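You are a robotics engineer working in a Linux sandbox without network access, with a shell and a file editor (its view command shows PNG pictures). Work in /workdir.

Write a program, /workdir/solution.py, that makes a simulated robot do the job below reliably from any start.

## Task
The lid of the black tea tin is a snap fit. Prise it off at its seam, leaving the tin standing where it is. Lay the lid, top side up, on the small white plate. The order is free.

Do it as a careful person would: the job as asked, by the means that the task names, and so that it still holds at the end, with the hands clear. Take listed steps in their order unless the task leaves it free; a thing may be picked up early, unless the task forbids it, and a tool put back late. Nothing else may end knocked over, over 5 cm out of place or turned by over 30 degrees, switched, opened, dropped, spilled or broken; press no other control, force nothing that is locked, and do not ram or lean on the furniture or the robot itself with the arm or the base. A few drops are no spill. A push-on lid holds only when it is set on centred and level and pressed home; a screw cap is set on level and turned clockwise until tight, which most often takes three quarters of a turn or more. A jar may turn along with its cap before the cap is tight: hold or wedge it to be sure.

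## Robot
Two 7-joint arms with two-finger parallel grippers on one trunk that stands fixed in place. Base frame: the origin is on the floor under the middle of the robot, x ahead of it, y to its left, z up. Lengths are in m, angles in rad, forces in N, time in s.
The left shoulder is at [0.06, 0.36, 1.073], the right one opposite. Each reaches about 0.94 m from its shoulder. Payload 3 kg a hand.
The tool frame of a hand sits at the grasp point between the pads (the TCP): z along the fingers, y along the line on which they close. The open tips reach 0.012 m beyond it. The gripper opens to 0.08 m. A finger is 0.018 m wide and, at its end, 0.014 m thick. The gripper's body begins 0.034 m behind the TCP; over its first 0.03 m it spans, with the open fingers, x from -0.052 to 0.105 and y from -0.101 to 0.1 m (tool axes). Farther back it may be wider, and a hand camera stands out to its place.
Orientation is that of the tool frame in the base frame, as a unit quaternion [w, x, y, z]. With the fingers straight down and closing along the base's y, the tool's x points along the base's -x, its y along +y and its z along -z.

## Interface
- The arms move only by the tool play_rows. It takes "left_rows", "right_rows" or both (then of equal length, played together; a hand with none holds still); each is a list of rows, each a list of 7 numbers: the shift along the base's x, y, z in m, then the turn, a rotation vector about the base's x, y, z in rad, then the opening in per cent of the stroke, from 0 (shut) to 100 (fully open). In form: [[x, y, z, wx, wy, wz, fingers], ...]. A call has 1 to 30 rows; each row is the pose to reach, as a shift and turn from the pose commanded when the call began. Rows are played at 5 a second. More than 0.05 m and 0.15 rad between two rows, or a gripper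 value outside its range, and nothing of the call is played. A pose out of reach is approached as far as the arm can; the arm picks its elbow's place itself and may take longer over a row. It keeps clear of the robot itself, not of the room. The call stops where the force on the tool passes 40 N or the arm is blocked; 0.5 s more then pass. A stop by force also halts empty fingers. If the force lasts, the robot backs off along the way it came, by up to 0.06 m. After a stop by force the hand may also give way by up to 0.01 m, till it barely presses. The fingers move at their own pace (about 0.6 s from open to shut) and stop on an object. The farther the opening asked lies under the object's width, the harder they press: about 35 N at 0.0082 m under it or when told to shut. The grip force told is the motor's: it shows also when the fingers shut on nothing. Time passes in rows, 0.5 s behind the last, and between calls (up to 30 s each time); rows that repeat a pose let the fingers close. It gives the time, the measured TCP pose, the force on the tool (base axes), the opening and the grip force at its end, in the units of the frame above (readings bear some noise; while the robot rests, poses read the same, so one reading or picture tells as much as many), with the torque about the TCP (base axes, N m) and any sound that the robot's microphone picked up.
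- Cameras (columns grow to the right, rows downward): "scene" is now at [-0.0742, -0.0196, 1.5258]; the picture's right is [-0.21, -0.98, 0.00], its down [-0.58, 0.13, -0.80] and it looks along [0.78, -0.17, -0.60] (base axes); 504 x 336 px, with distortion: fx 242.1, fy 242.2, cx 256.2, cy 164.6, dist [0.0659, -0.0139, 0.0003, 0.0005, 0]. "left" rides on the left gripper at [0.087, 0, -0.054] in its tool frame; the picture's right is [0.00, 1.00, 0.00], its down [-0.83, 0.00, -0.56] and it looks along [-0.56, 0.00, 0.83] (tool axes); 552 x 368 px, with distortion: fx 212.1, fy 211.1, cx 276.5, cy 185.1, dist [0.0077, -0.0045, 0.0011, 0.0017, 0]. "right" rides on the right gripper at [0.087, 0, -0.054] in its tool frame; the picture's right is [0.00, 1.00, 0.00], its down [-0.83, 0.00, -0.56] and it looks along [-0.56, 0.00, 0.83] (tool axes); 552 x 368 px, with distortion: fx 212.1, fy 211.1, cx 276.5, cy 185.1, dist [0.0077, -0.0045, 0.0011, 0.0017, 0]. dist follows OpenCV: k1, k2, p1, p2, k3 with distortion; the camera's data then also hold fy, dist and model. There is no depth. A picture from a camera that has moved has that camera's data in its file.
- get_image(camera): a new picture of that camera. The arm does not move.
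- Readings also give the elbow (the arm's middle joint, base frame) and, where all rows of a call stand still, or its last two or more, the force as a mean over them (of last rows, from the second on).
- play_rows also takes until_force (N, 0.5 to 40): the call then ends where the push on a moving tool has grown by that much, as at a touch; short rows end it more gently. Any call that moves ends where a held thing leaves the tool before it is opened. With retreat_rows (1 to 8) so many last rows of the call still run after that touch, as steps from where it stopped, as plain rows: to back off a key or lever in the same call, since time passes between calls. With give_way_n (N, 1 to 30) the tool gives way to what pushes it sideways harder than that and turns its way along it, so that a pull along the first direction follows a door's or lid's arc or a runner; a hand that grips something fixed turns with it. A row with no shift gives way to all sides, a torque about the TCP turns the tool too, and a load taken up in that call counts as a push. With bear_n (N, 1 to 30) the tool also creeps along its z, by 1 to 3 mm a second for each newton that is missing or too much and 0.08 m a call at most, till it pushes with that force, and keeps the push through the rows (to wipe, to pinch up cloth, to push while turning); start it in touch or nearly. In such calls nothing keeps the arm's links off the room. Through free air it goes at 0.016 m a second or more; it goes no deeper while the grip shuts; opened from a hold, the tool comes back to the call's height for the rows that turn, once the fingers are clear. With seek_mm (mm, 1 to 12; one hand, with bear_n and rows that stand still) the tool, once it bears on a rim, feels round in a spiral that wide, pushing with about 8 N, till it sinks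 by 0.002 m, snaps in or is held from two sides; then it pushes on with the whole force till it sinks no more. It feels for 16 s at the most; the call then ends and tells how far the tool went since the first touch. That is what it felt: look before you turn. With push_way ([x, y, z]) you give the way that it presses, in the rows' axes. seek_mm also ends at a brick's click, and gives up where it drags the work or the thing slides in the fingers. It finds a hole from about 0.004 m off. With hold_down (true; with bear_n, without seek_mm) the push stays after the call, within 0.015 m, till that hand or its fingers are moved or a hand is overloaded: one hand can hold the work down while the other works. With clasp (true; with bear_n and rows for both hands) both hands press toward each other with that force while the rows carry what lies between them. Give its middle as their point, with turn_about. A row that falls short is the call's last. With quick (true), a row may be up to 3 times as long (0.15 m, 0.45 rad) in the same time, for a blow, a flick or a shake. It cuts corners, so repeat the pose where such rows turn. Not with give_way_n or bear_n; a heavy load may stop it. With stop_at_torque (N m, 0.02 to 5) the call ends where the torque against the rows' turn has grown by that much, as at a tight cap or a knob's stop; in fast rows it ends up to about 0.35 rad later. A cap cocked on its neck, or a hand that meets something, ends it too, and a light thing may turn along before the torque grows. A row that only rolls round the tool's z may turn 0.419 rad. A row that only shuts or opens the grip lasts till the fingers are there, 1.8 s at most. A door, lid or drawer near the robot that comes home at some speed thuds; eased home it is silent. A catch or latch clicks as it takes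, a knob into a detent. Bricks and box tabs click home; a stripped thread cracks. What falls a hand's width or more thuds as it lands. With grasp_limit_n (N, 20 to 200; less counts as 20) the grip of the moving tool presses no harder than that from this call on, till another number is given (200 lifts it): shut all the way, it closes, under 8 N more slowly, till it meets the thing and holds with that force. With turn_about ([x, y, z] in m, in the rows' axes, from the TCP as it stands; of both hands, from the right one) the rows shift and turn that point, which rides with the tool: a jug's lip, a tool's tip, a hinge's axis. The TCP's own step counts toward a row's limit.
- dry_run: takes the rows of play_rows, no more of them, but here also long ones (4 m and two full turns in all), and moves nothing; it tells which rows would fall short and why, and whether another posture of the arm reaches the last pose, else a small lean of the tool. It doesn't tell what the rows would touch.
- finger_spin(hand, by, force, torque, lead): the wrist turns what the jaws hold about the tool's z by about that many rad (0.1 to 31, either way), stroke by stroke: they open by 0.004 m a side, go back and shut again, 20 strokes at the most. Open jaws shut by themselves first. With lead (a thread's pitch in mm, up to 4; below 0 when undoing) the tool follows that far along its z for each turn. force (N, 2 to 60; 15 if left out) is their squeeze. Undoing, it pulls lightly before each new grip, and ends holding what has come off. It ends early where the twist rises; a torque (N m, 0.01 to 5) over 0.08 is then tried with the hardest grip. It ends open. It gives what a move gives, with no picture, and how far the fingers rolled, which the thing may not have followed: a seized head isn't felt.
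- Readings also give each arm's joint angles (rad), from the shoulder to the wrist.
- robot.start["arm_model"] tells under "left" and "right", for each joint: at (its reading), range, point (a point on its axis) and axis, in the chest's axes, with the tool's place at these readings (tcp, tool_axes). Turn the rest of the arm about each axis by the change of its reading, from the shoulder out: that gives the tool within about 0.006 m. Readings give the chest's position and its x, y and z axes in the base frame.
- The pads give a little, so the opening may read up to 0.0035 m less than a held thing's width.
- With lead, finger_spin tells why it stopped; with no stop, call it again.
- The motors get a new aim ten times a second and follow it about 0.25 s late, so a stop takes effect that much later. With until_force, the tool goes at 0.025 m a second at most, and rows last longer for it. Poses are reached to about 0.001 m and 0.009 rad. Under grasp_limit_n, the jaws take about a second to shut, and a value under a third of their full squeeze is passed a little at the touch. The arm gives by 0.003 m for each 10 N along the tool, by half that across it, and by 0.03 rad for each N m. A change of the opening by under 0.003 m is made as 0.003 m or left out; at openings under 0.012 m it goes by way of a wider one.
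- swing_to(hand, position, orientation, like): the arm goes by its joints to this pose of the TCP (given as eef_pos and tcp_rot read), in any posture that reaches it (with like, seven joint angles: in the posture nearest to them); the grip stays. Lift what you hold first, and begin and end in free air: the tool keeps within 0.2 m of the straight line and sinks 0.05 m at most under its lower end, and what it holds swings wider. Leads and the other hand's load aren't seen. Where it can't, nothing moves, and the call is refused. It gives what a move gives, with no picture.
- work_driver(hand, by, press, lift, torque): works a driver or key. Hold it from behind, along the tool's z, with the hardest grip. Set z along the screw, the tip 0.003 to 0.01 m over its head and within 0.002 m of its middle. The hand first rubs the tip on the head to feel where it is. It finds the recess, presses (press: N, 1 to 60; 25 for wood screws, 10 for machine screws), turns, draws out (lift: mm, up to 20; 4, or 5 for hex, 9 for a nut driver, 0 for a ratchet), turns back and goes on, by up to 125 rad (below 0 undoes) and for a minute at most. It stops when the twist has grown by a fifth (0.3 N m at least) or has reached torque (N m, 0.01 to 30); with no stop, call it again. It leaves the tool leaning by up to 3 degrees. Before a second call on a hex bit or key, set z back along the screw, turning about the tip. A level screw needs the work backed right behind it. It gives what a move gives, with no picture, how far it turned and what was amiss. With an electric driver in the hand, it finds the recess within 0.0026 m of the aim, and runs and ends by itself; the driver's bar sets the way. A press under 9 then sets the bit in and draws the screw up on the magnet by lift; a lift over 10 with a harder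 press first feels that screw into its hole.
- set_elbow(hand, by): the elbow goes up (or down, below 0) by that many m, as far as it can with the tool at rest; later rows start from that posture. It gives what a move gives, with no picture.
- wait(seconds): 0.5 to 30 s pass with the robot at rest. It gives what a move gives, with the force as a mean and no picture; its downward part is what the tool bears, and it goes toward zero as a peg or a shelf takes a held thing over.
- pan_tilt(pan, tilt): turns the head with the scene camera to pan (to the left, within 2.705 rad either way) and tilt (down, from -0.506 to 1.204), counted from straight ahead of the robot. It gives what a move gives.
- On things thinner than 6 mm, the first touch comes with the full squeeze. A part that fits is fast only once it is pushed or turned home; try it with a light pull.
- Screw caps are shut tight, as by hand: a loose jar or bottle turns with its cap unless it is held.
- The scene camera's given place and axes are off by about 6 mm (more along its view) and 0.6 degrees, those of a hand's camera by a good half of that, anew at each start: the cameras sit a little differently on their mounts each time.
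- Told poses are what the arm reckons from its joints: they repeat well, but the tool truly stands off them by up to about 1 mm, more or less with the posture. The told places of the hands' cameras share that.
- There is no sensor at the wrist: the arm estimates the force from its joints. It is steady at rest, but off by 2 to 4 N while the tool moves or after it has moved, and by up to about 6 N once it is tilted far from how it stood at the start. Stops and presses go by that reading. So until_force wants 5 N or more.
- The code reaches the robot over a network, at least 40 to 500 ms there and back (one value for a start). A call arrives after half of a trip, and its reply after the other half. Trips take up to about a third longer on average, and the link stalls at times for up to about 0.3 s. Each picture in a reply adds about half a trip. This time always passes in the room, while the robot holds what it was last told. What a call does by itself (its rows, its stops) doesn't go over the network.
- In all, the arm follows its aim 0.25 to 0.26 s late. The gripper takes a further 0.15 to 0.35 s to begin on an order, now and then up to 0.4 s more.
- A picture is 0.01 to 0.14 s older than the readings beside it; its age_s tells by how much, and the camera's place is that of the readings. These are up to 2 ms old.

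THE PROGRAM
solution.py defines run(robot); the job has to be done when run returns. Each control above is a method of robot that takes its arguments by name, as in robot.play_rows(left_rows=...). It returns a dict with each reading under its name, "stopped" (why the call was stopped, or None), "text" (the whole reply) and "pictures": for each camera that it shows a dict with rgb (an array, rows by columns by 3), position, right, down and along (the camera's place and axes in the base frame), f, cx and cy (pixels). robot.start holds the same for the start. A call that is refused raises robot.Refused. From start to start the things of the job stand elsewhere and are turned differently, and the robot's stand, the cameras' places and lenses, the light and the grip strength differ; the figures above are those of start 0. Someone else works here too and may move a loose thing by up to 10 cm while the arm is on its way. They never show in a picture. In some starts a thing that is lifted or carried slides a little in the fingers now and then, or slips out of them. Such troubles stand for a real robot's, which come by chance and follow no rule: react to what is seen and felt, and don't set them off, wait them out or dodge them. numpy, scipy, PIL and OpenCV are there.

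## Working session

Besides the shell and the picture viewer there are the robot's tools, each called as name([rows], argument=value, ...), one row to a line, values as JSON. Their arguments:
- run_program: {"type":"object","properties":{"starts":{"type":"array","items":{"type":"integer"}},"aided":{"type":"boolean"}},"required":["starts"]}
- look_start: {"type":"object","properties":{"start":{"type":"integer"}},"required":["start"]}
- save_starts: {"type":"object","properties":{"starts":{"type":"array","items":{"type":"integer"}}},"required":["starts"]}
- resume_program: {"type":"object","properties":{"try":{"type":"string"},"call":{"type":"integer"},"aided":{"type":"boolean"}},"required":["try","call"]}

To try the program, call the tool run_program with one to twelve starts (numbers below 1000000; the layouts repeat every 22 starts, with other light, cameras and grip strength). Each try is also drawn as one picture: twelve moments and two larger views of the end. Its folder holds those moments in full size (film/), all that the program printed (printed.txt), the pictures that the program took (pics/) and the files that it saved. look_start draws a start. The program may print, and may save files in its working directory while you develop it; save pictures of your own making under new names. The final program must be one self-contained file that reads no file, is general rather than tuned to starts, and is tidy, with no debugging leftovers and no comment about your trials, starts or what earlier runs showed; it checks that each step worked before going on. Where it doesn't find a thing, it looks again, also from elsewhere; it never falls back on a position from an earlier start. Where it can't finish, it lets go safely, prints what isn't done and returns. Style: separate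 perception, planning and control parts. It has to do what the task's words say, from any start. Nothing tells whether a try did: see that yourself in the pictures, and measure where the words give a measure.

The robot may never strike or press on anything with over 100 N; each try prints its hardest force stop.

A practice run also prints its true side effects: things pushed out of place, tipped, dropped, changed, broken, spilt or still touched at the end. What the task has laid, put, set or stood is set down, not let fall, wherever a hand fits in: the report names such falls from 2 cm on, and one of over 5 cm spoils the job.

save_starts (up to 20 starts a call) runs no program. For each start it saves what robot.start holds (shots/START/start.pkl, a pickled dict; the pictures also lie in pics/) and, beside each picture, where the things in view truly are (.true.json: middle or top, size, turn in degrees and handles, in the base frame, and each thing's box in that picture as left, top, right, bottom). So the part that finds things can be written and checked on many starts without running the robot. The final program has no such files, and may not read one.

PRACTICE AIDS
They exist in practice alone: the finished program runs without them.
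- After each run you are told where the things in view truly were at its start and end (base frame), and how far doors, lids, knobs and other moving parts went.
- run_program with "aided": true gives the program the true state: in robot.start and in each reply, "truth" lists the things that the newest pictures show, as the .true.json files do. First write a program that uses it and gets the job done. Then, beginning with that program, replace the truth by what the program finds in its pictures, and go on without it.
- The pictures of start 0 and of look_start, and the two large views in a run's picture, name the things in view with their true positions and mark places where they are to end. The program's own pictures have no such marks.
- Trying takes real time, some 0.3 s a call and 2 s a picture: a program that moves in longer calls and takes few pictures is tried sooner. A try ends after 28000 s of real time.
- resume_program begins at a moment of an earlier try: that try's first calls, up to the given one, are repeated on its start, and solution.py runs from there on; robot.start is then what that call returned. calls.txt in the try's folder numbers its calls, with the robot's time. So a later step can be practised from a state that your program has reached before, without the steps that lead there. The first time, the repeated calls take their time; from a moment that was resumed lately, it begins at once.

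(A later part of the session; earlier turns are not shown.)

```bash
cd /workdir && cat dev/parts/c_planning.py
```

```text
# ------------------------------------------------------------------ planning

STAGE_HEIGHT = COUNTER + 0.31   # the arms swing at this height only
CARRY_TOPS = np.linspace(PLATE_RIM + 0.015, TIN_TOP + 0.008, 7) + LID_HEIGHT
FLIP_HEIGHTS = (COUNTER + 0.09, TIN_TOP + 0.07)
PITCHES = np.radians([80, 70, 63, 55, 46, 38])

# How a hand holds the lid. inset: how far short of its middle. wall: 0 for the hold
# across its top, 1 or -1 for a pinch of the left or right wall of an upturned lid.
Hold = namedtuple("Hold", "pitch inset wall roll", defaults=(0, 0.0))
Approach = namedtuple("Approach", "side heading posture")
Flip = namedtuple("Flip", "hold height sense spot heading")
FlipPath = namedtuple("FlipPath", "swerve stand lean clear")

# What a plan must offer, from the best down to the least: the arm's ease, the
# hold's inset, and how far short of the plate's middle the lid may lie.
Demand = namedtuple("Demand", "ease inset shortfall")
DEMANDS = [Demand(0.6, 0.006, 0), Demand(0.4, 0.010, 0.005), Demand(0.3, 0.014, 0.012),
           Demand(0.2, 0.016, 0.02), Demand(0.1, 0.016, 0.028), Demand(0.05, 0.016, 0.036)]

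# The hand as balls: middle in the tool frame and radius. Wrist, palm, camera.
HAND_BALLS = np.array([(0, 0, -z, 0.046) for z in (0.12, 0.16, 0.2, 0.25)]
                      + [(0, y, -0.065, 0.034) for y in (-0.07, -0.035, 0, 0.035, 0.07)]
                      + [(0.087, 0, -0.06, 0.03)])


def hand_balls(tool):
    return tool.position[..., None, :] + HAND_BALLS[:, :3] @ tool.rotation.swapaxes(-1, -2)


def distance_to_tin(points, tin):
    beside = np.linalg.norm((points - tin)[..., :2], axis=-1) - 0.053
    return np.hypot(beside.clip(0), (points[..., 2] - TIN_TOP).clip(0))


class ArmModel:
    """Kinematics of one arm, for many postures at once."""

    def __init__(self, start, side):
        model = start["arm_model"][side]
        axes, chest = np.array(start["chest axes"]).T, np.array(start["chest position"])
        self.side = side
        self.zero = np.array(model["at"])
        self.low, self.high = np.array(model["range"]).T
        self.points = np.array(model["point"]) @ axes.T + chest
        self.axes = np.array([unit(a) for a in model["axis"]]) @ axes.T
        self.tool = Pose(axes @ model["tcp"] + chest, axes @ np.array(model["tool_axes"]).T)
        self.shoulder = self.points[0]
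        self.seeds = np.random.default_rng(0).uniform(
            [-1.2, -0.3, -1.0, 1.0, -2.6, 0.0, -3.3], [1.2, 1.0, 1.0, 2.6, 2.6, 1.6, 1.7], (40, 7))

    def forward(self, postures):
        """Tool poses, and a point on and the direction of each joint's axis."""
        rotation, shift = np.tile(np.eye(3), (len(postures), 1, 1)), np.zeros((len(postures), 3))
        points, axes = [], []
        for point, axis, angles in zip(self.points, self.axes, (postures - self.zero).T):
            points.append(rotation @ point + shift)
            axes.append(rotation @ axis)
            rotation = rotation @ turn(np.outer(angles, axis))
            shift = points[-1] - rotation @ point
        tool = Pose(rotation @ self.tool.position + shift, rotation @ self.tool.rotation)
        return tool, np.stack(points, 1), np.stack(axes, 1)

    def linearise(self, postures, pose):
        tool, points, axes = self.forward(postures)
        twist = Rotation.from_matrix(pose.rotation @ tool.rotation.transpose(0, 2, 1)).as_rotvec()
        jacobian = np.concatenate([np.cross(axes, tool.position[:, None] - points), 0.2 * axes], 2)
        return np.c_[pose.position - tool.position, 0.2 * twist], jacobian.transpose(0, 2, 1)

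    def solve(self, pose, postures, rounds):
        """Postures for a pose, found near the given ones and kept off the joint limits."""
        for left in range(rounds, 0, -1):
            error, jacobian = self.linearise(postures, pose)
            push = 0.3 * (postures.clip(self.low + 0.5, self.high - 0.5) - postures) * (left > 4)
            damping = (1e-4 + 0.05 * (error ** 2).sum(1))[:, None, None] * np.eye(6)
            transposed = jacobian.transpose(0, 2, 1)
            rest = error[..., None] - jacobian @ push[..., None]
            step = push + (transposed @ np.linalg.solve(jacobian @ transposed + damping, rest))[..., 0]
            step /= np.maximum(1, np.abs(step).max(1, keepdims=True) / 0.5)
            postures = (postures + step).clip(self.low, self.high)
        return postures

    def clearance(self, postures, gaps):
        """Least gap between forearm, wrist or palm and the room, given the gaps of points."""
        tool, points, axes = self.forward(postures)
        wrist = points[:, 4]
        forearm = axes[:, 4] * np.sign(((points[:, 3] - wrist) * axes[:, 4]).sum(1, keepdims=True))
        arm = [wrist + t * forearm for t in (0.08, 0.16, 0.24, 0.32)]
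        arm += [wrist + t * axes[:, 5] for t in (-0.07, -0.035, 0, 0.035, 0.07)]
        centres = np.concatenate([np.stack(arm, 1), hand_balls(tool)], 1)
        return (gaps(centres) - np.r_[[0.055] * 4, [0.05] * 5, HAND_BALLS[:, 3]]).min(1)

    def stretch_left(self, pose):
        """How much farther the arm could stretch at a pose, at best."""
        to_shoulder = self.shoulder - (pose.position - 0.207 * pose.rotation[:, 2])
        along = to_shoulder @ pose.rotation[:, 2]
        return 0.7195 - np.hypot(along, np.sqrt(to_shoulder @ to_shoulder - along ** 2) - 0.088)

    def swivel(self, postures):
        """How far the elbow is swung aside from straight up."""
        _, points, _ = self.forward(postures)
        normal = np.cross(points[:, 3] - self.shoulder, points[:, 4] - self.shoulder)
        upright = np.cross(UP, points[:, 4] - self.shoulder)
        cosine = (normal * upright).sum(1) / np.linalg.norm(normal, axis=1) / np.linalg.norm(upright, axis=1)
        return np.arccos(cosine.clip(-1, 1))

    def follow(self, path, gaps, posture=None):
        """The ease with which the arm follows a path (1: at ease, under 0: not at
        all) and the posture to begin it in."""
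        stretch = min(self.stretch_left(pose) for pose in path) / 0.025
        if stretch < 0:
            return -1.0, None
        postures = self.seeds if posture is None else np.array([posture])
        first = postures = self.solve(path[0], postures, 40 if posture is None else 4)
        ease = np.full(len(postures), min(stretch, 1.0))
        for pose in path:
            postures = self.solve(pose, postures, 14)
            error, _ = self.linearise(postures, pose)
            limits = np.minimum(postures - self.low, self.high - postures).min(1)
            ease = np.minimum.reduce([ease, limits / 0.4, self.clearance(postures, gaps) / 0.02,
                                      (0.9 - self.swivel(postures)) / 0.5])
            ease[np.linalg.norm(error, axis=1) > 0.001] = -1
            if ease.max() < 0:
                return -1.0, None
        best = np.argmax(ease - 0.4 * self.swivel(first) * (ease > 0) + (ease > 0))
        return ease[best], first[best]


def tool_rotation(heading, pitch):
    """Fingers along the heading and pitched down, jaws level, camera on top."""
    ahead = direction(heading)
    z = ahead * np.cos(pitch) - UP * np.sin(pitch)
    x = ahead * np.sin(pitch) + UP * np.cos(pitch)
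    return np.column_stack([x, np.cross(z, x), z])


def shifted(pose, shift):
    return Pose(pose.position + shift, pose.rotation)


def rolled(pose, angle):
    return Pose(pose.position, pose.rotation @ turn(angle * UP))


def at_height(pose, height):
    return Pose(flat(pose.position) + height * UP, pose.rotation)


def between(start, end, share):
    twist = Rotation.from_matrix(end.rotation @ start.rotation.T).as_rotvec()
    return Pose(start.position + share * (end.position - start.position), turn(share * twist) @ start.rotation)


def drawn_back(pose, distance):
    return shifted(pose, -distance * unit(flat(pose.rotation[:, 2])))


def staged(pose):
    """The pose drawn back and up to where the arm may swing."""
    return at_height(drawn_back(pose, 0.09), STAGE_HEIGHT)


def park_pose(side):
    return Pose(np.array([0.36, 0.52 * SIDES[side], STAGE_HEIGHT + 0.02]), np.diag([-1.0, 1.0, -1.0]))


def viewing_pose(arm, point):
    """The parked hand brought to where its camera sees a point ahead of the fingers."""
    way = flat(point - arm.shoulder) - [0.17, 0, 0]
    way *= min(1, 0.66 / np.linalg.norm(way))
    parked = park_pose(arm.side)
    return Pose(flat(arm.shoulder) + way + parked.position[2] * UP, parked.rotation)


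def face_headings(arm, lid):
    """Headings square to a thing's faces, the one most in line with the arm first."""
    radial = bearing(lid.centre - arm.shoulder)
    off = wrap(lid.yaw - radial, np.pi / 2)
    return radial + off, radial + off - np.copysign(np.pi / 2, off)


def prise_path(lid):
    """Stage, look-out, in front of the tin, round the tin, and just under the rim,
    for a lid that is turned to the hand's heading."""
    ahead = direction(lid.yaw)
    grip = Pose(flat(lid.centre) - 0.024 * ahead + (SEAM - FINGER_HALF - 0.001) * UP, tool_rotation(lid.yaw, 0))
    return [staged(grip), shifted(grip, 0.07 * UP - 0.06 * ahead),
            shifted(grip, -0.004 * UP - 0.05 * ahead), shifted(grip, -0.004 * UP), grip]


def levered(grip, angle):
    """The gripping pose pitched about the middle of the pads."""
    pads = grip.rotation @ [0, 0, 0.004]
    pitch = turn(-angle * grip.rotation[:, 1])
    return Pose(grip.position + pads - pitch @ pads, pitch @ grip.rotation)


def tips_pose(point, heading, pitch):
    """The pose with the fingertips' lowest edge at a point."""
    rotation = tool_rotation(heading, pitch)
    return Pose(point - rotation @ [-FINGER_HALF, 0, TIP], rotation)


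def hold_pose(lid, hold):
    """The fingertips on the shoulders, or astride a wall, of a lid that is turned to their heading."""
    offset = hold.wall * LID_WALL * direction(lid.yaw + np.pi / 2) - hold.inset * direction(lid.yaw)
    depth = (LID_HEIGHT - LID_STEP - 0.002 if hold.wall else LID_STEP) - offset @ lid.slope
    return rolled(tips_pose(lid.centre + offset - depth * UP, lid.yaw, hold.pitch), hold.roll)


def pick_path(lid, hold):
    """Stage, look-out, just over the lid, and on it."""
    on = hold_pose(lid, hold)
    return [staged(on), shifted(on, 0.05 * UP), shifted(on, 0.010 * UP), on]


def carry_path(start, end, hold, tin):
    """The hand's way with the lid between two of its places, ending low over the
    second. It keeps as low as the plate's rim and the tin allow."""
    count = int(np.linalg.norm(flat(end.centre - start.centre)) / 0.03) + 2
    lids = [Found(flat(start.centre + share * (end.centre - start.centre)),
                  start.yaw + share * wrap(end.yaw - start.yaw)) for share in np.linspace(0, 1, count)]
    tops = [next((top for top in CARRY_TOPS if passes_tin(lid._replace(centre=lid.centre + top * UP), hold, tin)),
                 CARRY_TOPS[-1]) for lid in lids]
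    droop = 0.05 * np.linalg.norm(start.slope)
    path = [hold_pose(lid._replace(centre=lid.centre + (top + droop) * UP), hold)
            for lid, top in zip(lids, maximum_filter1d(tops, 3))]
    return path + [at_height(path[-1], hold_pose(Found(CARRY_TOPS[0] * UP, 0), hold).position[2])]


def passes_tin(lid, hold, tin):
    """Whether a lid held lower than the tin's top, and the hand on it, are clear of the tin."""
    gaps = distance_to_tin(hand_balls(hold_pose(lid, hold)), tin) - HAND_BALLS[:, 3]
    return distance_to_tin(lid.centre, tin) > 0.07 and gaps.min() > 0.02


def flip_path(lid, flip):
    """The hand pinches a wall of the upturned lid, lifts it, rolls half a turn and
    stands it on its far edge. It leans the lid back, which pivots between the pads,
    and lets it down along the inner finger, so that it comes to lie on the spot."""
    pinch = hold_pose(lid, flip.hold)
    far_edge = pinch.rotation.T @ (lid.centre + LID_WALL * direction(lid.yaw) - pinch.position)
    level = tool_rotation(flip.heading, np.radians(13))
    foot, axis = flip.spot + 0.055 * direction(flip.heading), level[:, 1]
    stand = Pose(foot - level @ far_edge, level)
    lean = [Pose(foot + turn(angle * axis) @ (stand.position - foot) - 0.001 * UP, turn(-0.3 * angle * axis) @ level)
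            for angle in (0.2, 0.4, 0.6)]
    clear = Pose(drawn_back(lean[-1], 0.1).position - 0.012 * UP, turn(-0.7 * axis) @ level)
    lifted, over = at_height(pinch, flip.height), at_height(stand, flip.height)
    swerve = [rolled(lifted, flip.sense * angle) for angle in np.linspace(0, np.pi, 6)]
    swerve += [between(swerve[-1], over, share) for share in np.linspace(0, 1, 7)[1:]]
    return FlipPath(swerve, stand, lean, clear)


def on_plate_slope(lid, plate, slack):
    """Whether a lid may rest on the plate's slope or rim, and not flat in its well or on the counter."""
    radii = np.linalg.norm((lid_outline(lid)[0] - plate)[:, :2], axis=1)
    return lid.centre[2] < SEAM and radii.max() > PLATE_FLAT + slack and radii.min() < PLATE_RADIUS + 0.008 - slack


def stays_off(start, end, thing, gap):
    """Whether the straight way between two places keeps a gap to a thing, or at least gets no nearer to it."""
    ranges = np.linalg.norm((np.linspace(flat(start), flat(end), 20) - flat(thing)), axis=1)
    return ranges.min() > min(gap, ranges[0] - 0.002)


def nudge_points(start, end, plate):
    """The way of shut fingertips that push a lid from one place to another. Inward
    they keep just clear of the plate; outward they meet the lid's raised edge."""
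    way = unit(flat(end - start))
    if np.linalg.norm(flat(end - plate)) > PLATE_RADIUS:
        return np.linspace(flat(start) - 0.068 * way, flat(end) - 0.05 * way, 10) + (PLATE_RIM + 0.01) * UP
    points = np.linspace(flat(start) - 0.08 * way, flat(end) - 0.057 * way, 10)
    radii = np.linalg.norm(points - flat(plate), axis=1)
    return points + np.outer(np.interp(radii, (0.057, 0.078), (PLATE_WELL + 0.008, PLATE_RIM + 0.004)), UP)


class Planner:
    """Chooses the hand and its way for each step, from where tin and plate stand."""

    def __init__(self, arms):
        self.arms, self.tin, self.plate, self.bad_spots = arms, None, None, []

    def prise(self, lid):
        options = []
        for arm in self.arms:
            for heading in face_headings(arm, lid):
                path = prise_path(Found(lid.centre, heading))
                ease, posture = arm.follow(path + [levered(path[-1], a) for a in (0.25, 0.5)], self.gaps_at_tin)
                aside = abs(heading - bearing(lid.centre - arm.shoulder))
                options.append((min(ease, 0.8) - 0.02 * aside, Approach(arm.side, heading, posture)))
        ease, approach = max(options, key=lambda option: option[0])
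        if ease < 0.05:
            raise Trouble("no hand reaches the tin's seam")
        return approach

    def gaps_at_tin(self, points):
        """How far points are from the counter and the flat things on it."""
        beside = np.linalg.norm((points - self.plate)[..., :2], axis=-1) - PLATE_RADIUS
        over = points[..., 2] - (PLATE_RIM + 0.002)
        return np.minimum(points[..., 2] - (COUNTER + 0.008), np.maximum(beside, over))

    def gaps(self, points):
        return np.minimum(self.gaps_at_tin(points), distance_to_tin(points, self.tin))

    def reach(self, spot):
        return min(np.linalg.norm(flat(spot - arm.shoulder)) for arm in self.arms)

    def in_bounds(self, spot):
        """Whether a lid there is in reach, and off the tin and the counter's edge."""
        return (self.reach(spot) < 0.88 and np.linalg.norm(flat(spot - self.tin)) > 0.11
                and spot[0] > COUNTER_FRONT + 0.055)

    def free_spots(self, places, from_tin):
        """Those places on the counter that leave the lid room."""
        keep_off = [(self.tin, from_tin), (self.plate, PLATE_RADIUS + 0.065)] + [(bad, 0.05) for bad in self.bad_spots]
        return [spot for spot in (flat(place) + COUNTER * UP for place in places)
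                if all(np.linalg.norm(flat(spot - thing)) > gap for thing, gap in keep_off)]

    def relay_spots(self):
        """Free places between the arms, the handiest first."""
        spots = self.free_spots(product((0.72, 0.76, 0.80), np.arange(-0.15, 0.16, 0.03)), 0.15)
        return sorted(spots, key=lambda spot: np.hypot(spot[0], abs(spot[1]) + 0.3))[:4]

    def awkwardness(self, spot, near):
        """Low for a place well off the tin and the counter's edge, in easy reach and near another."""
        return (max(0, 0.2 - np.linalg.norm(flat(spot - self.tin))) + 2 * max(0, self.reach(spot) - 0.79)
                + 0.5 * max(0, 0.76 - spot[0]) + 0.25 * np.linalg.norm(flat(spot - near)))

    def open_spots(self, near):
        """Free places for a fallen lid, the best first."""
        spots = self.free_spots(product((0.70, 0.74, 0.78, 0.82), np.arange(-0.46, 0.2, 0.04)), 0.12)
        return sorted(spots, key=lambda spot: self.awkwardness(spot, near))

    def spots_around(self, near):
        """Free places a short way from a lid that is hemmed in, the best first."""
        places = [near + distance * direction(angle)
                  for distance in (0.06, 0.11, 0.17) for angle in np.arange(0, 2 * np.pi, np.pi / 12)]
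        spots = filter(self.in_bounds, self.free_spots(places, 0.11))
        return sorted(spots, key=lambda spot: self.awkwardness(spot, near))

    def drop(self, arm, lid, route, posture, hold, spot, demand):
        """How the lid will lie on a spot when the arm, at the end of a route, takes it there. Or None."""
        radial = bearing(spot - arm.shoulder)
        if spot[2] > COUNTER:
            spot = spot - demand.shortfall * direction(radial)
        for off in (0, 0.3, -0.3, 0.6, -0.6, 0.9, -0.9):
            drop = Found(spot + LID_HEIGHT * UP, radial + off)
            down = hold_pose(drop, hold)
            way = carry_path(lid or drop, drop, hold, self.tin)
            if arm.follow(route + way[:-1:2] + [way[-1], down, staged(down)], self.gaps, posture)[0] >= demand.ease:
                return drop
        return None

    def new_drop(self, arm, lid, posture, hold):
        """Where the lid goes from where it is held: on the plate or else on the counter."""
        for spot in [flat(self.plate) + PLATE_WELL * UP] + self.relay_spots():
            for demand in DEMANDS[1:]:
                drop = self.drop(arm, lid, [], posture, hold, spot, demand)
                if drop:
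                    return drop
        raise Trouble("there is no place in reach to lay the lid")

    def hand_fits(self, lid, hold):
        """Whether the hand can take a hold. On a cocked lid, both fingertips must stand
        equally high. On the counter, they and the palm must stay off the plate's rim."""
        tool, across = hold_pose(lid, hold), direction(lid.yaw + np.pi / 2)
        if lid.centre[2] > PLATE_RIM + LID_STEP:
            return abs(lid.slope @ across) < COCKED_SLOPE / 2
        tips = [lid.centre + side * 0.047 * across for side in (-1, 1)]
        return (all(np.linalg.norm(flat(tip - self.plate)) > PLATE_RADIUS + 0.018 for tip in tips)
                and self.gaps_at_tin(tool.position + PALM_EDGE @ tool.rotation.T).min() > 0.001)

    def leg(self, arm, lid, spot, demand, holds):
        """One hand's way with the lid to a spot: approach, hold and drop, or None."""
        faces = [lid._replace(yaw=heading) for heading in face_headings(arm, lid)]
        for hold, face in product(holds, faces):
            if self.hand_fits(face, hold):
                route = pick_path(face, hold)
                ease, posture = arm.follow(route, self.gaps)
                drop = ease >= demand.ease and self.drop(arm, face, route, posture, hold, spot, demand)
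                if drop:
                    return Approach(arm.side, face.yaw, posture), hold, drop
        return None

    def carry(self, lid):
        """The next leg of the lid's way: straight to the plate or, where that is too
        far, to a place from which the rest can be done. Or None."""
        well = flat(self.plate) + PLATE_WELL * UP
        for demand in DEMANDS:
            holds = [Hold(pitch, demand.inset) for pitch in PITCHES]
            finishers = []
            for arm in sorted(self.arms, key=lambda arm: np.linalg.norm(well - arm.shoulder)):
                fit = [hold for hold in holds if self.drop(arm, None, [], None, hold, well, demand)]
                leg = self.leg(arm, lid, well, demand, fit)
                if leg:
                    return leg
                finishers.append((arm, fit))
            if not any(fit for _, fit in finishers):
                continue
            for spot in self.relay_spots():
                for first in self.arms:
                    leg = self.leg(first, lid, spot, demand, holds)
                    if leg and any(self.leg(arm, leg[2], well, demand, fit) for arm, fit in finishers):
                        return leg
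        return None

    def stroke(self, points, pitches=PITCHES):
        """Approach and path that take the shut fingertips through points: stage,
        over the first of them, and along. Or None."""
        options = []
        for pitch in pitches:
            for arm in self.arms:
                for heading in bearing(points[0] - arm.shoulder) + np.array([0, 0.5, -0.5, 1.0, -1.0, 1.4, -1.4]):
                    poses = [tips_pose(point, heading, pitch) for point in points]
                    path = [staged(poses[0]), shifted(poses[0], 0.05 * UP), *poses]
                    ease, posture = arm.follow(path + [staged(poses[-1])], self.gaps)
                    options.append((ease, Approach(arm.side, heading, posture), path))
            ease, approach, path = max(options, key=lambda option: option[0])
            if ease > 0.5:
                break
        return (approach, path) if ease > 0.05 else None

    def nudge(self, lid, dragged):
        """Approach and path for pushing a lid off the plate's slope. Or None. A lid that
        leans inward is pushed inward, at first a short way, and any other outward. Pushed
        the wrong way it takes the plate along, so no push goes the way the plate was dragged."""
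        outward = flat(lid.centre - self.plate)
        radius = np.linalg.norm(outward)
        inward = [(self.plate if radius < PLATE_FLAT else lid.centre - 0.04 * unit(outward), PITCHES)]
        beside = (self.plate + 0.16 * direction(bearing(outward) + off)
                  for off in sorted(np.linspace(-1, 1, 9), key=abs))
        off_plate = [(end, PITCHES[:-1]) for end in beside
                     if self.in_bounds(end) and stays_off(lid.centre, end, self.tin, 0.1)]
        pushes = inward + off_plate if radius < LEANS_IN else off_plate + inward * int(radius < PLATE_RADIUS)
        strokes = (self.stroke(nudge_points(lid.centre, end, self.plate), pitches)
                   for end, pitches in pushes if unit(flat(end - lid.centre)) @ dragged < 0.01)
        return next(filter(None, strokes), None)

    def can_slide(self, start, end):
        """Whether a lid on the straight way between two places runs into neither tin nor plate."""
        return (np.linalg.norm(flat(start - self.plate)) > PLATE_RADIUS and stays_off(start, end, self.tin, 0.105)
                and stays_off(start, end, self.plate, PLATE_RADIUS + 0.055))

    def slide(self, lid, height):
        """Approach and path for drawing a fallen lid out into the open, with the
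        fingertips at a height on it, a little ahead of its middle. Or None."""
        clear = partial(self.can_slide, lid.centre)
        spots = chain(islice(filter(clear, self.open_spots(lid.centre)), 8),
                      islice(filter(clear, self.spots_around(lid.centre)), 8))
        ways = (np.linspace(flat(lid.centre), flat(spot), 6) + 0.012 * unit(flat(spot - lid.centre)) + height * UP
                for spot in spots)
        return next(filter(None, map(self.stroke, ways)), None)

    def fetch(self, lid):
        """The leg that takes an upturned lid, by a wall, to an open spot. Or None."""
        holds = [Hold(pitch, 0.006, wall) for pitch, wall in product(PITCHES, (1, -1))]
        legs = (self.leg(arm, lid, spot, DEMANDS[3], holds)
                for spot, arm in product(self.open_spots(lid.centre)[:6], self.arms))
        return next(filter(None, legs), None)

    def flip(self, lid):
        """Approach and plan for turning an upturned lid over onto an open spot. Or None.
        The pinch is made with the camera underneath, so that it is on top after the roll."""
        grips = [(arm, Found(lid.centre, heading), Hold(np.radians(70), 0.011, wall, np.pi))
                 for arm in self.arms for heading in face_headings(arm, lid) for wall in (1, -1)]
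        grips = [(arm, face, hold) for arm, face, hold in grips
                 if self.hand_fits(face, hold) and arm.follow([hold_pose(face, hold)], self.gaps)[0] > 0.2]
        for spot, height, (arm, face, hold) in product(self.open_spots(lid.centre)[:10], FLIP_HEIGHTS, grips):
            for off, sense in ((-0.6, -1), (0.6, 1), (-0.6, 1), (0.6, -1)):
                flip = Flip(hold, height, sense, spot, bearing(spot - arm.shoulder) + off)
                pinch, path = hold_pose(face, hold), flip_path(face, flip)
                poses = [staged(pinch), pinch, *path.swerve, path.stand, path.lean[-1], path.clear, staged(path.clear)]
                if self.lid_passes(lid, pinch, path) and all(self.hand_gap(pose) > 0.004 for pose in poses):
                    ease, posture = arm.follow(poses, self.gaps)
                    if ease > 0.2:
                        return Approach(arm.side, face.yaw, posture), flip
        return None

    def hand_gap(self, pose):
        return (self.gaps(hand_balls(pose)) - HAND_BALLS[:, 3]).min()

    def lid_passes(self, lid, pinch, path):
        """Whether the pinched lid stays off the tin as it is turned, and off the plate as it is stood up."""
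        middle = pinch.rotation.T @ (lid.centre - pinch.position)
        middles = np.array([pose.position + pose.rotation @ middle for pose in [*path.swerve[1:], path.stand]])
        return (distance_to_tin(middles, self.tin).min() > 0.055
                and np.linalg.norm(flat(middles[-1] - self.plate)) > PLATE_RADIUS + 0.05)
```

```bash
cd /workdir && cat dev/parts/d_control.py
```

```text
# ------------------------------------------------------------------- control

class Link:
    """Calls to the robot. Keeps the newest readings and whether the lid was last
    heard to pop off or to snap on."""

    def __init__(self, robot):
        self.robot, self.state, self.lid_loose = robot, robot.start, False

    def call(self, name, **arguments):
        try:
            reply = getattr(self.robot, name)(**arguments)
        except self.robot.Refused as refusal:
            raise Trouble(f"{name} was refused: {refusal}") from refusal
        self.state = {**self.state, **reply}
        for line in reply["text"].splitlines():
            if line.startswith("heard"):
                for sound in re.findall(r"pop|snap", line):
                    self.lid_loose = sound == "pop"
        return reply

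    def picture(self, camera):
        return self.call("get_image", camera=camera)["pictures"][camera]


class Hand:
    """One arm with its gripper and camera."""

    def __init__(self, link, side):
        self.link, self.side = link, side
        self.arm = ArmModel(link.state, side)
        self.aim, self.jaws = self.pose, 100.0
        self.mount = calibrate_mount(link.state["pictures"][side], self.pose, self.opening)

    @property
    def pose(self):
        return tool_pose(self.link.state, self.side)

    @property
    def opening(self):
        return self.link.state[self.side + "_opening"]

    @property
    def posture(self):
        return np.array(self.link.state[self.side + "_joint angles"])

    def look(self):
        picture, tool = self.link.picture(self.side), self.pose
        view = View(picture, Pose(tool.position + tool.rotation @ self.mount.position,
                                  tool.rotation @ self.mount.rotation))
        view.hide_fingers(tool, self.opening)
        return view

    def row(self, pose):
        twist = Rotation.from_matrix(pose.rotation @ self.aim.rotation.T).as_rotvec()
        return [float(v) for v in (*(pose.position - self.aim.position), *twist, self.jaws)]

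    def play(self, poses, **options):
        """Play poses as rows. Tells why they were stopped, or None."""
        for first in range(0, len(poses), 30):
            batch = poses[first:first + 30]
            reply = self.link.call("play_rows", **{self.side + "_rows": [self.row(p) for p in batch]}, **options)
            if reply["stopped"]:
                self.aim = self.pose
                return reply["stopped"]
            self.aim = batch[-1]
        return None

    def line(self, poses, speed):
        """Rows along straight ways through poses, with one of rest at the end."""
        rows = []
        for start, end in zip([self.aim, *poses], poses):
            twist = Rotation.from_matrix(end.rotation @ start.rotation.T).magnitude()
            count = int(max(np.linalg.norm(end.position - start.position), twist / 3) / (0.2 * speed)) + 1
            rows += [between(start, end, k / count) for k in range(1, count + 1)]
        return rows + rows[-1:]

    def follow(self, poses, speed, **options):
        stopped = self.play(self.line(poses, speed), **options)
        error = np.linalg.norm(self.pose.position - poses[-1].position)
        if error > 0.004:
            self.aim = self.pose
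        if stopped or error > 0.008:
            raise Trouble(f"the {self.side} hand did not get where it should ({stopped or 'fell short'})")

    def move(self, pose, speed=0.2, **options):
        self.follow([pose], speed, **options)

    def feel_to(self, pose, speed=0.025):
        """Move where something may be in the way, and give up at a touch."""
        self.move(pose, speed, until_force=8)

    def try_to(self, pose, speed):
        """Move as far toward a pose as the arm can."""
        self.play(self.line([pose], speed))
        if np.linalg.norm(self.pose.position - pose.position) > 0.004:
            self.aim = self.pose

    def settle(self, pose, speed=0.1, tolerance=0.0008):
        """Move through free air and take out what error remains, but force nothing."""
        self.move(pose, speed)
        held_up = 0.0
        for _ in range(4):
            error = self.pose.position - pose.position
            if np.linalg.norm(error) < tolerance:
                return
            held_up += error[2]
            if held_up > 0.003:
                raise Trouble(f"something is in the {self.side} hand's way")
            self.aim = Pose(self.pose.position, self.aim.rotation)
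            self.move(pose)

    def lower_to_touch(self, depth, speed=0.006):
        """Go down slowly; tells whether something was met within that depth."""
        return bool(self.play(self.line([shifted(self.aim, -depth * UP)], speed), until_force=5))

    def set_jaws(self, opening):
        if opening != self.jaws:
            self.jaws = float(opening)
            self.play([self.aim] * 5)

    def swing(self, pose, posture=None):
        like = {} if posture is None else {"like": [float(q) for q in posture]}
        x, y, z, w = Rotation.from_matrix(pose.rotation).as_quat()
        reply = self.link.call("swing_to", hand=self.side, position=[float(v) for v in pose.position],
                               orientation=[float(v) for v in (w, x, y, z)], **like)
        self.aim = self.pose
        if reply["stopped"] or np.linalg.norm(self.pose.position - pose.position) > 0.01:
            raise Trouble(f"the {self.side} arm's swing ended early ({reply['stopped']})")
        self.aim = pose

    def rise(self):
        """Go up from the work, as far as the arm can, to where it may swing."""
        if self.aim.position[2] < STAGE_HEIGHT - 0.02:
            self.try_to(shifted(self.aim, 0.04 * UP), 0.1)
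            self.try_to(staged(self.aim), 0.15)

    def park(self):
        parked = park_pose(self.side)
        if np.linalg.norm(self.aim.position - parked.position) < 0.01:
            return
        if np.allclose(self.aim.rotation, parked.rotation, atol=0.1):
            self.move(parked)
        else:
            self.rise()
            self.swing(parked, self.arm.solve(parked, self.arm.zero[None], 40)[0])


def required(plan):
    if not plan:
        raise Trouble("no hand reaches the lid where it lies")
    return plan


class Job:
    """The steps of the job. Each begins with a fresh look at how things stand."""

    def __init__(self, robot):
        self.link = Link(robot)
        self.hands = {side: Hand(self.link, side) for side in SIDES}
        self.plan = Planner([hand.arm for hand in self.hands.values()])
        self.lid = self.prise_heading = None
        self.lid_handled = self.lid_cocked = self.lid_laid = False
        self.side_up = "top"    # or "inside"; None when the lid has to be felt
        self.nudges = []        # where the plate stood at each nudge since the lid fell

    def do(self):
        """Work on until the lid has been laid on the plate and is seen lying there.
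        Gives None then, or else the trouble that made it give up."""
        trouble, repeats = "the lid did not stay where it was laid", 0
        for _ in range(40):
            try:
                self.survey()
                if self.lid_laid and self.on_plate():
                    return None
                self.next_step()
            except Trouble as error:
                repeats = repeats + 1 if str(error) == trouble else 0
                trouble = str(error)
                if repeats == 5:
                    break
        return trouble

    def next_step(self):
        if not self.link.lid_loose:
            self.prise()
        elif self.side_up is None and on_plate_slope(self.lid, self.plan.plate, 0.006 * len(self.nudges)):
            self.nudge()
        elif self.side_up is None:
            self.feel()
        elif self.side_up == "top" and (leg := self.plan.carry(self.lid)):
            self.carry(*leg)
        elif self.side_up == "top" and self.on_plate():
            self.lid_laid = True
        elif self.side_up == "inside" and self.on_plate():
            self.carry(*required(self.plan.fetch(self.lid)))
        elif self.side_up == "inside" and (flip := self.plan.flip(self.lid)):
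            self.flip(*flip)
        else:
            self.slide()

    def on_tin(self):
        return self.lid.centre[2] > SEAM

    def on_plate(self):
        return np.linalg.norm(flat(self.lid.centre - self.plan.plate)) < 0.05

    def only(self, side):
        """One hand, with the other out of its way."""
        for other in self.hands.values():
            if other.side != side:
                other.park()
        return self.hands.get(side)

    def view_of(self, point):
        arm = min(self.plan.arms, key=lambda arm: np.linalg.norm(point - arm.shoulder))
        hand = self.only(arm.side)
        hand.move(viewing_pose(arm, point))
        return hand.look()

    def search(self, spot, find, overview):
        """Spot a thing in the overview and make sure of it from close by. Failing
        that, look for it from several places along the counter. Gives it, or None."""
        places = (WORK_MIDDLE + [x, y, 0] for x in (-0.12, 0.12) for y in (-0.28, 0, 0.28))
        for view in chain([View(overview)], map(self.view_of, places)):
            for rough in spot(view):
                found = find(self.view_of(rough), rough)
                if found:
                    return found
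        return None

    def search_plate(self, overview):
        return self.search(lambda view: spot_plate(view, WORK_MIDDLE, WORK_HALF),
                           lambda view, rough: find_plate(view, rough, NEAR), overview)

    def search_on_tin(self, overview):
        top = TIN_TOP if self.link.lid_loose else TIN_TOP - BEAD
        return self.search(lambda view: spot_lid(view, top, WORK_MIDDLE, WORK_HALF),
                           lambda view, rough: find_lid(view, top, rough), overview)

    def search_off_tin(self, overview):
        def spot(view):
            view.hide_box(self.plan.tin, 0, 0.05, COUNTER, TIN_TOP)
            return spot_lid(view, COUNTER + LID_HEIGHT, WORK_MIDDLE, WORK_HALF)

        def find(view, rough):
            view.hide_box(self.plan.tin, 0, 0.05, COUNTER, TIN_TOP)
            lid = find_lid(view, COUNTER + LID_HEIGHT, rough)
            if lid and np.linalg.norm(flat(lid.centre - self.plan.plate)) < PLATE_RADIUS:
                return find_lid(view, PLATE_WELL + LID_HEIGHT, lid.centre) or lid
            return lid

        return self.search(spot, find, overview)

    def survey(self):
        """Find plate and lid. The open tin looks much like its lid, so a lid that
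        has been handled is sought everywhere else first."""
        self.only(None)
        overview = self.link.picture("scene")
        plate = self.search_plate(overview)
        if not plate:
            raise Trouble("the plate was not found")
        self.plan.plate = plate.centre
        may_be_off = self.lid_handled and self.link.lid_loose
        self.lid = (may_be_off and self.search_off_tin(overview)) or self.search_on_tin(overview)
        if not self.lid:
            raise Trouble("the lid was not found")
        if self.on_tin():
            self.plan.tin, self.side_up = flat(self.lid.centre), "top" if self.side_up else None
            if self.lid_cocked:
                self.lid = cocked(Found(self.lid.centre, self.prise_heading))

    def stage(self, approach, pose):
        hand = self.only(approach.side)
        hand.swing(pose, approach.posture)
        return hand

    def sight(self, hand, tolerance=0.02):
        """Place the lid anew with the hand's camera; it has to lie about where it was planned for."""
        seen = track_lid(hand.look(), self.lid)
        turned = seen and wrap(seen.yaw - self.lid.yaw, np.pi / 2)
        if not seen or np.linalg.norm(seen.centre - self.lid.centre) > tolerance or abs(turned) > 0.2:
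            raise Trouble("the lid is no longer where it was seen")
        self.lid = seen._replace(yaw=self.lid.yaw + turned)

    def prise(self):
        approach = self.plan.prise(self.lid)
        self.lid, self.prise_heading = Found(self.lid.centre, approach.heading), approach.heading
        self.side_up, self.lid_cocked = "top", False
        path = prise_path(self.lid)
        hand = self.stage(approach, path[0])
        try:
            for index in (1, 2):
                self.sight(hand)
                path = prise_path(self.lid)
                hand.settle(path[index], 0.15)
            self.sight(hand, 0.012)
            hand.move(path[3], 0.05)
            hand.move(path[4], 0.02)
            self.lever(hand, path[4])
        finally:
            hand.set_jaws(100)
            if hand.aim.position[2] < TIN_TOP:
                self.back_off(hand, path[2])
            hand.try_to(path[0], 0.2)

    def back_off(self, hand, front):
        """Draw the open fingers out from under the rim, and see from the front how the lid sits."""
        hand.try_to(at_height(hand.aim, front.position[2]), 0.02)
        hand.try_to(drawn_back(hand.aim, 0.06), 0.06)
        hand.try_to(front, 0.1)
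        self.lid_cocked = self.link.lid_loose and sits_cocked(hand.look(), self.lid)

    def lever(self, hand, grip):
        """Grip the tin under the rim, bear down a little and pitch until the lid
        pops. Then lift the rim clear of the bead, lest the lid slip back on."""
        hand.set_jaws(0)
        if abs(hand.opening - TIN_GRIP) > 0.002:
            raise Trouble("the fingers did not get round the tin")
        pressed, popped_at = shifted(grip, -0.002 * UP), np.inf
        for angle in np.radians(np.arange(6, 43, 6)):
            if hand.play([levered(pressed, angle - back) for back in np.radians([4, 2, 0, 0])]):
                break
            if self.link.lid_loose:
                popped_at = min(popped_at, angle)
            if angle > popped_at + 0.2:
                break
        hand.move(hand.pose)
        hand.set_jaws(95)
        if self.link.lid_loose:
            hand.move(shifted(hand.aim, 0.003 * UP), 0.01)
        hand.move(shifted(hand.aim, -0.006 * UP), 0.01)
        if not self.link.lid_loose:
            raise Trouble("the lid did not come loose")

    @contextmanager
    def handling(self, approach, hold):
        """The hand, staged for a hold of the lid. If the work is broken off, it sets
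        down what it still holds; in the end it lets go and rises."""
        self.lid = self.lid._replace(yaw=approach.heading)
        hand = self.stage(approach, pick_path(self.lid, hold)[0])
        self.lid_laid, self.lid_cocked, self.side_up, self.nudges = False, False, None, []
        try:
            yield hand
        finally:
            if self.holds_lid(hand, hold):
                hand.lower_to_touch(hand.aim.position[2] - COUNTER, 0.02)
            self.let_go(hand, hold)
            hand.rise()
            hand.set_jaws(100)

    @staticmethod
    def holds_lid(hand, hold):
        return hand.jaws == 0 and abs(hand.opening - (WALL_GRIP if hold.wall else LID_GRIP)) < 0.0025

    @staticmethod
    def let_go(hand, hold):
        hand.set_jaws(50 if hold.wall else 100)

    def carry(self, approach, hold, drop):
        """Take the lid on one leg of its way."""
        with self.handling(approach, hold) as hand:
            take = self.pinch if hold.wall else self.pick
            take(hand, hold)
            self.lay(hand, drop, hold)
            self.side_up = "inside" if hold.wall else "top"

    def straddle(self, hand, hold):
        """Get the fingertips down on either side of the lid's top. A short squeeze
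        tells whether they are, and centres the lid between them. Gives the pose of the hold."""
        self.sight(hand)
        hand.settle(pick_path(self.lid, hold)[1])
        self.sight(hand)
        self.lid_handled = True
        hand.feel_to(pick_path(self.lid, hold)[2])
        for aside in (0, 0.001, -0.001):
            self.sight(hand)
            _, _, over, on = (shifted(pose, aside * pose.rotation[:, 1]) for pose in pick_path(self.lid, hold))
            hand.settle(shifted(on, 0.0055 * UP), 0.02, 0.0003)
            hand.move(shifted(on, 0.001 * UP), 0.01)
            hand.set_jaws(92)
            between_pads = abs(hand.opening - LID_GRIP) < 0.0015
            hand.set_jaws(100)
            if between_pads:
                return at_height(on, max(on.position[2], hand.pose.position[2] - 0.002))
            hand.move(over, 0.02)
        raise Trouble("the fingers did not get round the lid")

    def pick(self, hand, hold):
        """Take the lid by its top, with both fingertips standing on its shoulders."""
        on = self.straddle(hand, hold)
        hand.move(shifted(on, -0.0015 * UP), 0.005)
        hand.set_jaws(92)
        if abs(hand.opening - LID_GRIP) > 0.0025:
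            raise Trouble("the fingers missed the lid")
        hand.set_jaws(0)
        if not self.link.lid_loose:
            raise Trouble("the lid snapped back on")
        hand.move(shifted(on, 0.012 * UP), 0.02)

    def pinch(self, hand, hold):
        """Take an upturned lid by a wall, with one finger inside it."""
        hand.settle(shifted(hold_pose(self.lid, hold), 0.1 * UP))
        self.sight(hand)
        astride = hold_pose(self.lid, hold)
        hand.set_jaws(30)
        hand.settle(shifted(astride, 0.03 * UP))
        hand.feel_to(shifted(astride, 0.006 * UP))
        hand.lower_to_touch(0.006)
        hand.set_jaws(0)
        if not self.holds_lid(hand, hold):
            raise Trouble("the fingers missed the lid's wall")

    def lay(self, hand, drop, hold):
        """Bring the lid low over its place, make sure of that, and set it down by touch."""
        for _ in range(4):
            hand.follow(carry_path(self.lid, drop, hold, self.plan.tin), 0.1)
            if not self.holds_lid(hand, hold):
                raise Trouble("the lid slipped out of the fingers")
            self.lid = Found(flat(drop.centre) + CARRY_TOPS[0] * UP, drop.yaw)
            onto_plate = drop.centre[2] > PLATE_RIM
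            if not onto_plate or self.plate_stayed(hand):
                if self.touch_down(hand, hold_pose(drop, hold)) or onto_plate:
                    self.let_go(hand, hold)
                    hand.move(shifted(hand.aim, 0.016 * UP), 0.03)
                    self.lid_laid = onto_plate and not hold.wall
                    return
                self.plan.bad_spots.append(drop.centre)
            drop = self.plan.new_drop(hand.arm, self.lid, hand.posture, hold)
        raise Trouble("no place for the lid could be made sure of")

    def plate_stayed(self, hand):
        """Look for the plate round the held lid, or else from the head, and note where it is."""
        view = hand.look()
        view.hide_box(self.lid.centre, self.lid.yaw, LID_HALF + 0.003, CARRY_TOPS[0] - LID_HEIGHT, CARRY_TOPS[0])
        seen = (find_plate(view, self.plan.plate, (0.13, 0.13))
                or find_plate(View(self.link.picture("scene")), WORK_MIDDLE, WORK_HALF))
        if not seen:
            raise Trouble("the plate is no longer where it was seen")
        stayed = np.linalg.norm(seen.centre - self.plan.plate) < 0.008
        self.plan.plate = seen.centre
        return stayed

    @staticmethod
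    def touch_down(hand, down):
        """Lower the lid until it is felt to rest. Tells whether it lies as low as it should."""
        hand.feel_to(shifted(down, 0.016 * UP))
        for _ in range(3):
            hand.lower_to_touch(hand.aim.position[2] - down.position[2] + 0.008)
            if hand.pose.position[2] < down.position[2] + 0.003:
                return True
        return False

    @contextmanager
    def fingertips(self, plan):
        """The hand of a planned stroke, shut and over its beginning, and the rest of its path."""
        approach, path = required(plan)
        hand = self.stage(approach, path[0])
        try:
            hand.set_jaws(0)
            hand.settle(path[1])
            yield hand, path[2:]
        finally:
            hand.rise()
            hand.set_jaws(100)

    def feel(self):
        """Touch the lid's middle. Its height tells whether the lid sits cocked on
        the tin or, where it has fallen, which side is up."""
        depth = 0 if self.on_tin() else LID_HEIGHT - LID_STEP
        with self.fingertips(self.plan.stroke([self.lid.centre - depth * UP])) as (hand, (lowest,)):
            hand.feel_to(shifted(lowest, 0.03 * UP))
            if not hand.lower_to_touch(0.04):
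                raise Trouble("the lid was not felt where it was seen")
            height = hand.pose.position[2] - lowest.position[2]
            if self.on_tin():
                self.side_up, self.lid_cocked = "top", height > COCKED_RISE / 2
            else:
                self.side_up = "top" if height > depth / 2 else "inside"

    def nudge(self):
        """Push a lid that has fallen on the plate's rim to where it lies flat."""
        self.nudges.append(self.plan.plate)
        with self.fingertips(self.plan.nudge(self.lid, self.plan.plate - self.nudges[0])) as (hand, path):
            hand.feel_to(path[0])
            hand.play(hand.line(path[1:], 0.02), until_force=8)

    def slide(self):
        """Press on a lid that cannot be taken where it lies, and draw it out into the open."""
        self.plan.bad_spots.append(self.lid.centre)
        height = COUNTER + (LID_STEP if self.side_up == "inside" else LID_HEIGHT)
        with self.fingertips(self.plan.slide(self.lid, height)) as (hand, path):
            hand.feel_to(shifted(path[0], 0.025 * UP))
            if not hand.lower_to_touch(0.03):
                raise Trouble("the lid was not felt where it was seen")
            hand.follow([shifted(pose, -0.004 * UP) for pose in path], 0.025, until_force=20)

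    def flip(self, approach, flip):
        """Turn an upturned lid over."""
        with self.handling(approach, flip.hold) as hand:
            self.pinch(hand, flip.hold)
            path = flip_path(self.lid, flip)
            hand.follow([*path.swerve, shifted(path.stand, 0.015 * UP)], 0.2)
            if not self.holds_lid(hand, flip.hold) or not hand.lower_to_touch(0.03):
                raise Trouble("the lid could not be stood on its edge")
            hand.play(hand.line(path.lean, 0.015))
            self.let_go(hand, flip.hold)
            hand.move(path.clear, 0.04)


def run(robot):
    job = Job(robot)
    trouble = job.do()
    try:
        job.only(None)
    except Trouble as error:
        print("A hand could not be parked:", error)
    if trouble:
        undone = "laid on the plate" if job.link.lid_loose else "prised off or laid on the plate"
        print(f"Not done: the lid is not {undone}; {trouble}.")
```

```bash
cd /workdir && cat dev/parts/z_debug.py; cat dev/t27.py; cat dev/build.sh dev/cock.sh; ls runs | tail -30
```

```text
# ---- development logging
import pickle as _pk, sys as _sys
np.set_printoptions(precision=4, suppress=True, linewidth=200)
_T={}; _P=[]; _N=[0]; _V=[]
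VERB=1
_LOG=[]
def _log(*a): _LOG.append(' '.join(str(x) for x in a))
def _tr(name):
    t=_T.get(name)
    return '' if not t else '%s(%d %d %d-%d y%d t%d)'%(name[:3],round(t['centre'][0]*1000),round(t['centre'][1]*1000),round(t['foot_top_z'][0]*1000),round(t['foot_top_z'][1]*1000),t['yaw'],t['tilt'])
_call=Link.call
def _lcall(self,name,**a):
    r=_call(self,name,**a); _N[0]+=1
    for t in r.get('truth',[]) or []: _T[t['name']]=t
    ex=[x[:110] for x in r['text'].split('\n') if not x.startswith(('left','right','chest','head p','clock'))]
    if ex and name!='get_image': _log('  #%d t%.0f'%(_N[0],self.state['clock']),name,ex,_tr('lid'))
    p=_T.get('side plate')
    if p and (not _P or np.abs(np.array(p['centre'])-_P[-1]).max()>.002): _P.append(np.array(p['centre'])); _log('  #%d PLATE'%_N[0],name,_tr('side plate'),_tr('lid'))
    return r
Link.call=_lcall
def _wrap_find(fn,name):
    def w(view,*a,**k):
        r=fn(view,*a,**k); t=_T.get(name); c=None if r is None else getattr(r,'centre',r)
        _V.append((name,{**view.picture,'rgb':np.asarray(view.picture['rgb'])},view.position,view.axes,view.free>0,a,t,None if r is None else tuple(r)))
        if c is None: s='none'
        elif t: s='err %.1f %.1f'%tuple((c-t['centre'])[:2]*1000)+(' yaw %.1f'%np.degrees(wrap(r.yaw-np.radians(t['yaw']),np.pi/2)) if name=='lid' else '')
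        else: s='%.1f %.1f'%tuple(c[:2]*1000)+(' yaw %.1f'%np.degrees(r.yaw) if name=='lid' else '')
        if VERB>1 or c is None: _log('  #%d v%d find %s camz %.2f:'%(_N[0],len(_V)-1,name,view.position[2]),s)
        return r
    return w
_tl=track_lid; _tw=_wrap_find(lambda v,l:_tl(v,Found(*l)),'lid'); track_lid=lambda v,l:_tw(v,tuple(l))
find_lid=_wrap_find(find_lid,'lid'); find_plate=_wrap_find(find_plate,'side plate')
_sc=sits_cocked
def sits_cocked(view,lid):
    sh=lid_shade(view); a=fit_lid(view,sh,cocked(lid)); b=fit_lid(view,sh,lid); r=_sc(view,lid)
    _V.append(('lid',{**view.picture,'rgb':np.asarray(view.picture['rgb'])},view.position,view.axes,view.free>0,('cock',tuple(lid)),_T.get('lid'),tuple((a if r else b)[1])))
    _log('  #%d v%d SITS'%(_N[0],len(_V)-1),r,'cocked %.2f level %.2f'%(a[0],b[0]),_tr('lid')); return r
_sj=Hand.set_jaws
def _set(self,o):
    e0=self.aim.rotation[:,1]@(self.pose.position-self.aim.position); _sj(self,o); s=self.link.state; e=self.aim.rotation[:,1]@(self.pose.position-self.aim.position)
    if VERB>1 or o in (0,92): _log('  #%d jaws %d %s o%.1f g%.0f z%.4f ez%.1f ey%.1f>%.1f Fz%.1f'%(_N[0],o,self.side,self.opening*1000,s[self.side+'_grasp_force'],self.pose.position[2],(self.pose.position-self.aim.position)[2]*1000,e0*1000,e*1000,s[self.side+'_wrist_force'][2]),_tr('lid'))
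Hand.set_jaws=_set
_se=Hand.settle; _mv=Hand.move; _E=[None]
def _mv2(self,pose,*a,**k):
    _mv(self,pose,*a,**k)
    if _E[0] is not None: _E[0].append((self.pose.position-pose.position)[2]*1000)
def _se2(self,*a,**k):
    _E[0]=[]
    try: _se(self,*a,**k)
    finally:
        _log('  #%d settle ez'%_N[0],' '.join('%.1f'%e for e in _E[0]),'Fz %.0f'%self.link.state[self.side+'_wrist_force'][2]); _E[0]=None
Hand.settle=_se2; Hand.move=_mv2
_stage=Job.stage
def _st(self,ap,pose):
    f=_sys._getframe(1); nm=f.f_code.co_name
    if nm in('fingertips','handling'): nm=f.f_back.f_back.f_code.co_name
    _log('#%d stage %s %s heading %.0f pitch %.0f'%(_N[0],nm,ap.side,np.degrees(ap.heading),np.degrees(np.arcsin(-pose.rotation[2,2]))), 'side_up',self.side_up,'t%.0f'%self.link.state['clock'],_tr('lid'))
    return _stage(self,ap,pose)
Job.stage=_st
_ltt=Hand.lower_to_touch
def _lt(self,*a):
    r=_ltt(self,*a); P=self.pose; _log('  #%d touch %s tipz %.4f F'%(_N[0],r,(P.position+P.rotation@[-FINGER_HALF,0,TIP])[2]),np.round(self.link.state[self.side+'_wrist_force'],1),_tr('lid')); return r
Hand.lower_to_touch=_lt
_fol=Hand.follow
def _fo(self,poses,*a,**k):
    try: _fol(self,poses,*a,**k)
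    finally:
        if _sys._getframe(1).f_code.co_name in('flip','slide','nudge'): _log('  #%d followed z%.4f o%.1f F'%(_N[0],self.pose.position[2],self.opening*1000),np.round(self.link.state[self.side+'_wrist_force'],1),_tr('lid'),_tr('side plate'))
Hand.follow=_fo
RESUME=None
UPSET=0
if UPSET:
    _ns=Job.next_step; _U=[0]
    def _uns(self):
        if _U[0] or self.side_up!='inside': return _ns(self)
        pl=self.plan; holds=[Hold(p,.006,w) for p,w in product(PITCHES,(1,-1))]
        leg=next(filter(None,(pl.leg(a,self.lid,flat(pl.plate)+PLATE_WELL*UP,DEMANDS[3]._replace(shortfall=UPSET/1000),holds) for a in pl.arms)))
        self.carry(*leg); _U[0]=1; self.side_up=None
    Job.next_step=_uns
if RESUME:
    _ji=Job.__init__
    def _jinit(self,robot):
        class R:
            def __getattr__(s,k): return getattr(robot,k)
        r=R(); st=dict(robot.start); pics={}
        for c in SIDES:
            rep=robot.get_image(camera=c); pics[c]=rep['pictures'][c]; st.update(rep)
        st['pictures']=pics; r.start=st
        _ji(self,r); self.link.lid_loose=self.lid_handled=True; self.side_up=None; self.plan.tin=np.array([*RESUME[:2],0.])
        if len(RESUME)>2: self.prise_heading=np.radians(RESUME[2]); self.lid_handled=False; self.side_up='top'
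    Job.__init__=_jinit
_tinit=Trouble.__init__
def _ti(self,*a):
    _tinit(self,*a); _log('  #%d !! %s'%(_N[0],type(self).__name__),str(a)[:150])
Trouble.__init__=_ti
_run=run
def run(robot):
    for t in robot.start.get('truth',[]) or []: _T[t['name']]=t
    try: _run(robot)
    finally:
        _log('end',_tr('lid'),_tr('tea tin'))
        _pk.dump(_V,open('views.pkl','wb')); open('log.txt','w').write('\n'.join(_LOG)+'\n')
        print('troubles',sum('!!' in l for l in _LOG))
import sys,glob,pickle; sys.path.insert(0,'/workdir/dev')
import numpy as np, cv2, percep as P
from vv import load, view
ims=[]
for s in (22,28,33,35,38,47):
    V=load('070_start%d'%s)
    for i in (4,5):
        v=view(V[i]); im=np.ascontiguousarray(V[i][1]['rgb'][40:260,160:392,::-1]).astype(np.uint8); im=cv2.resize(im,None,fx=1.2,fy=1.2,interpolation=cv2.INTER_CUBIC)
        if i==5:
            lid=P.Found(*V[5][5][1])
            for L,c in((lid,(0,255,0)),(P.cocked(lid),(0,0,255))):
                for u in v.project(P.lid_outline(L)[0][::2]): cv2.circle(im,(int((u[0]-160)*1.2),int((u[1]-40)*1.2)),1,c,-1)
        ims.append(im)
cv2.imwrite('/workdir/pics/cock.png',np.vstack([np.hstack(ims[0::2]),np.hstack(ims[1::2])]))
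#!/bin/bash
# build.sh [verbosity]  (no argument: the clean program)
cd /workdir/dev/parts
cat a_head.py b_perception.py c_planning.py d_control.py > /workdir/dev/percep.py
cp /workdir/dev/percep.py /workdir/solution.py
if [ -n "$1" ]; then sed "s/^VERB=1/VERB=$1/; s/^RESUME=None/RESUME=${2:-None}/; s/^UPSET=0/UPSET=${3:-0}/" z_debug.py >> /workdir/solution.py; fi
python3 -m py_compile /workdir/solution.py
#!/bin/bash
cd /workdir; dev/build.sh 2; python3 - <<'E'
s=open('solution.py').read()
a="            hand.move(shifted(hand.aim, 0.003 * UP), 0.01)\n"
assert a in s
s=s.replace(a,"            a0=hand.aim; hand.try_to(shifted(a0, 0.011 * UP), 0.01); hand.try_to(shifted(hand.aim, 0.004 * unit(flat(a0.rotation[:,2]))), 0.01); hand.try_to(shifted(hand.aim, -0.011 * UP), 0.01); _log('cock',_tr('lid'))\n")
open('solution.py','w').write(s)
E
059_start47
060_start1002
060_start1010
060_start34
060_start39
060_start40
060_start44
060_start46
060_start47
061_start47
062_start47
063_start47
064_start47
065_start47
066_start47
067_start47
068_start22
068_start27
068_start35
068_start38
069_start22
069_start28
069_start35
069_start38
070_start22
070_start28
070_start33
070_start35
070_start38
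070_start47
```

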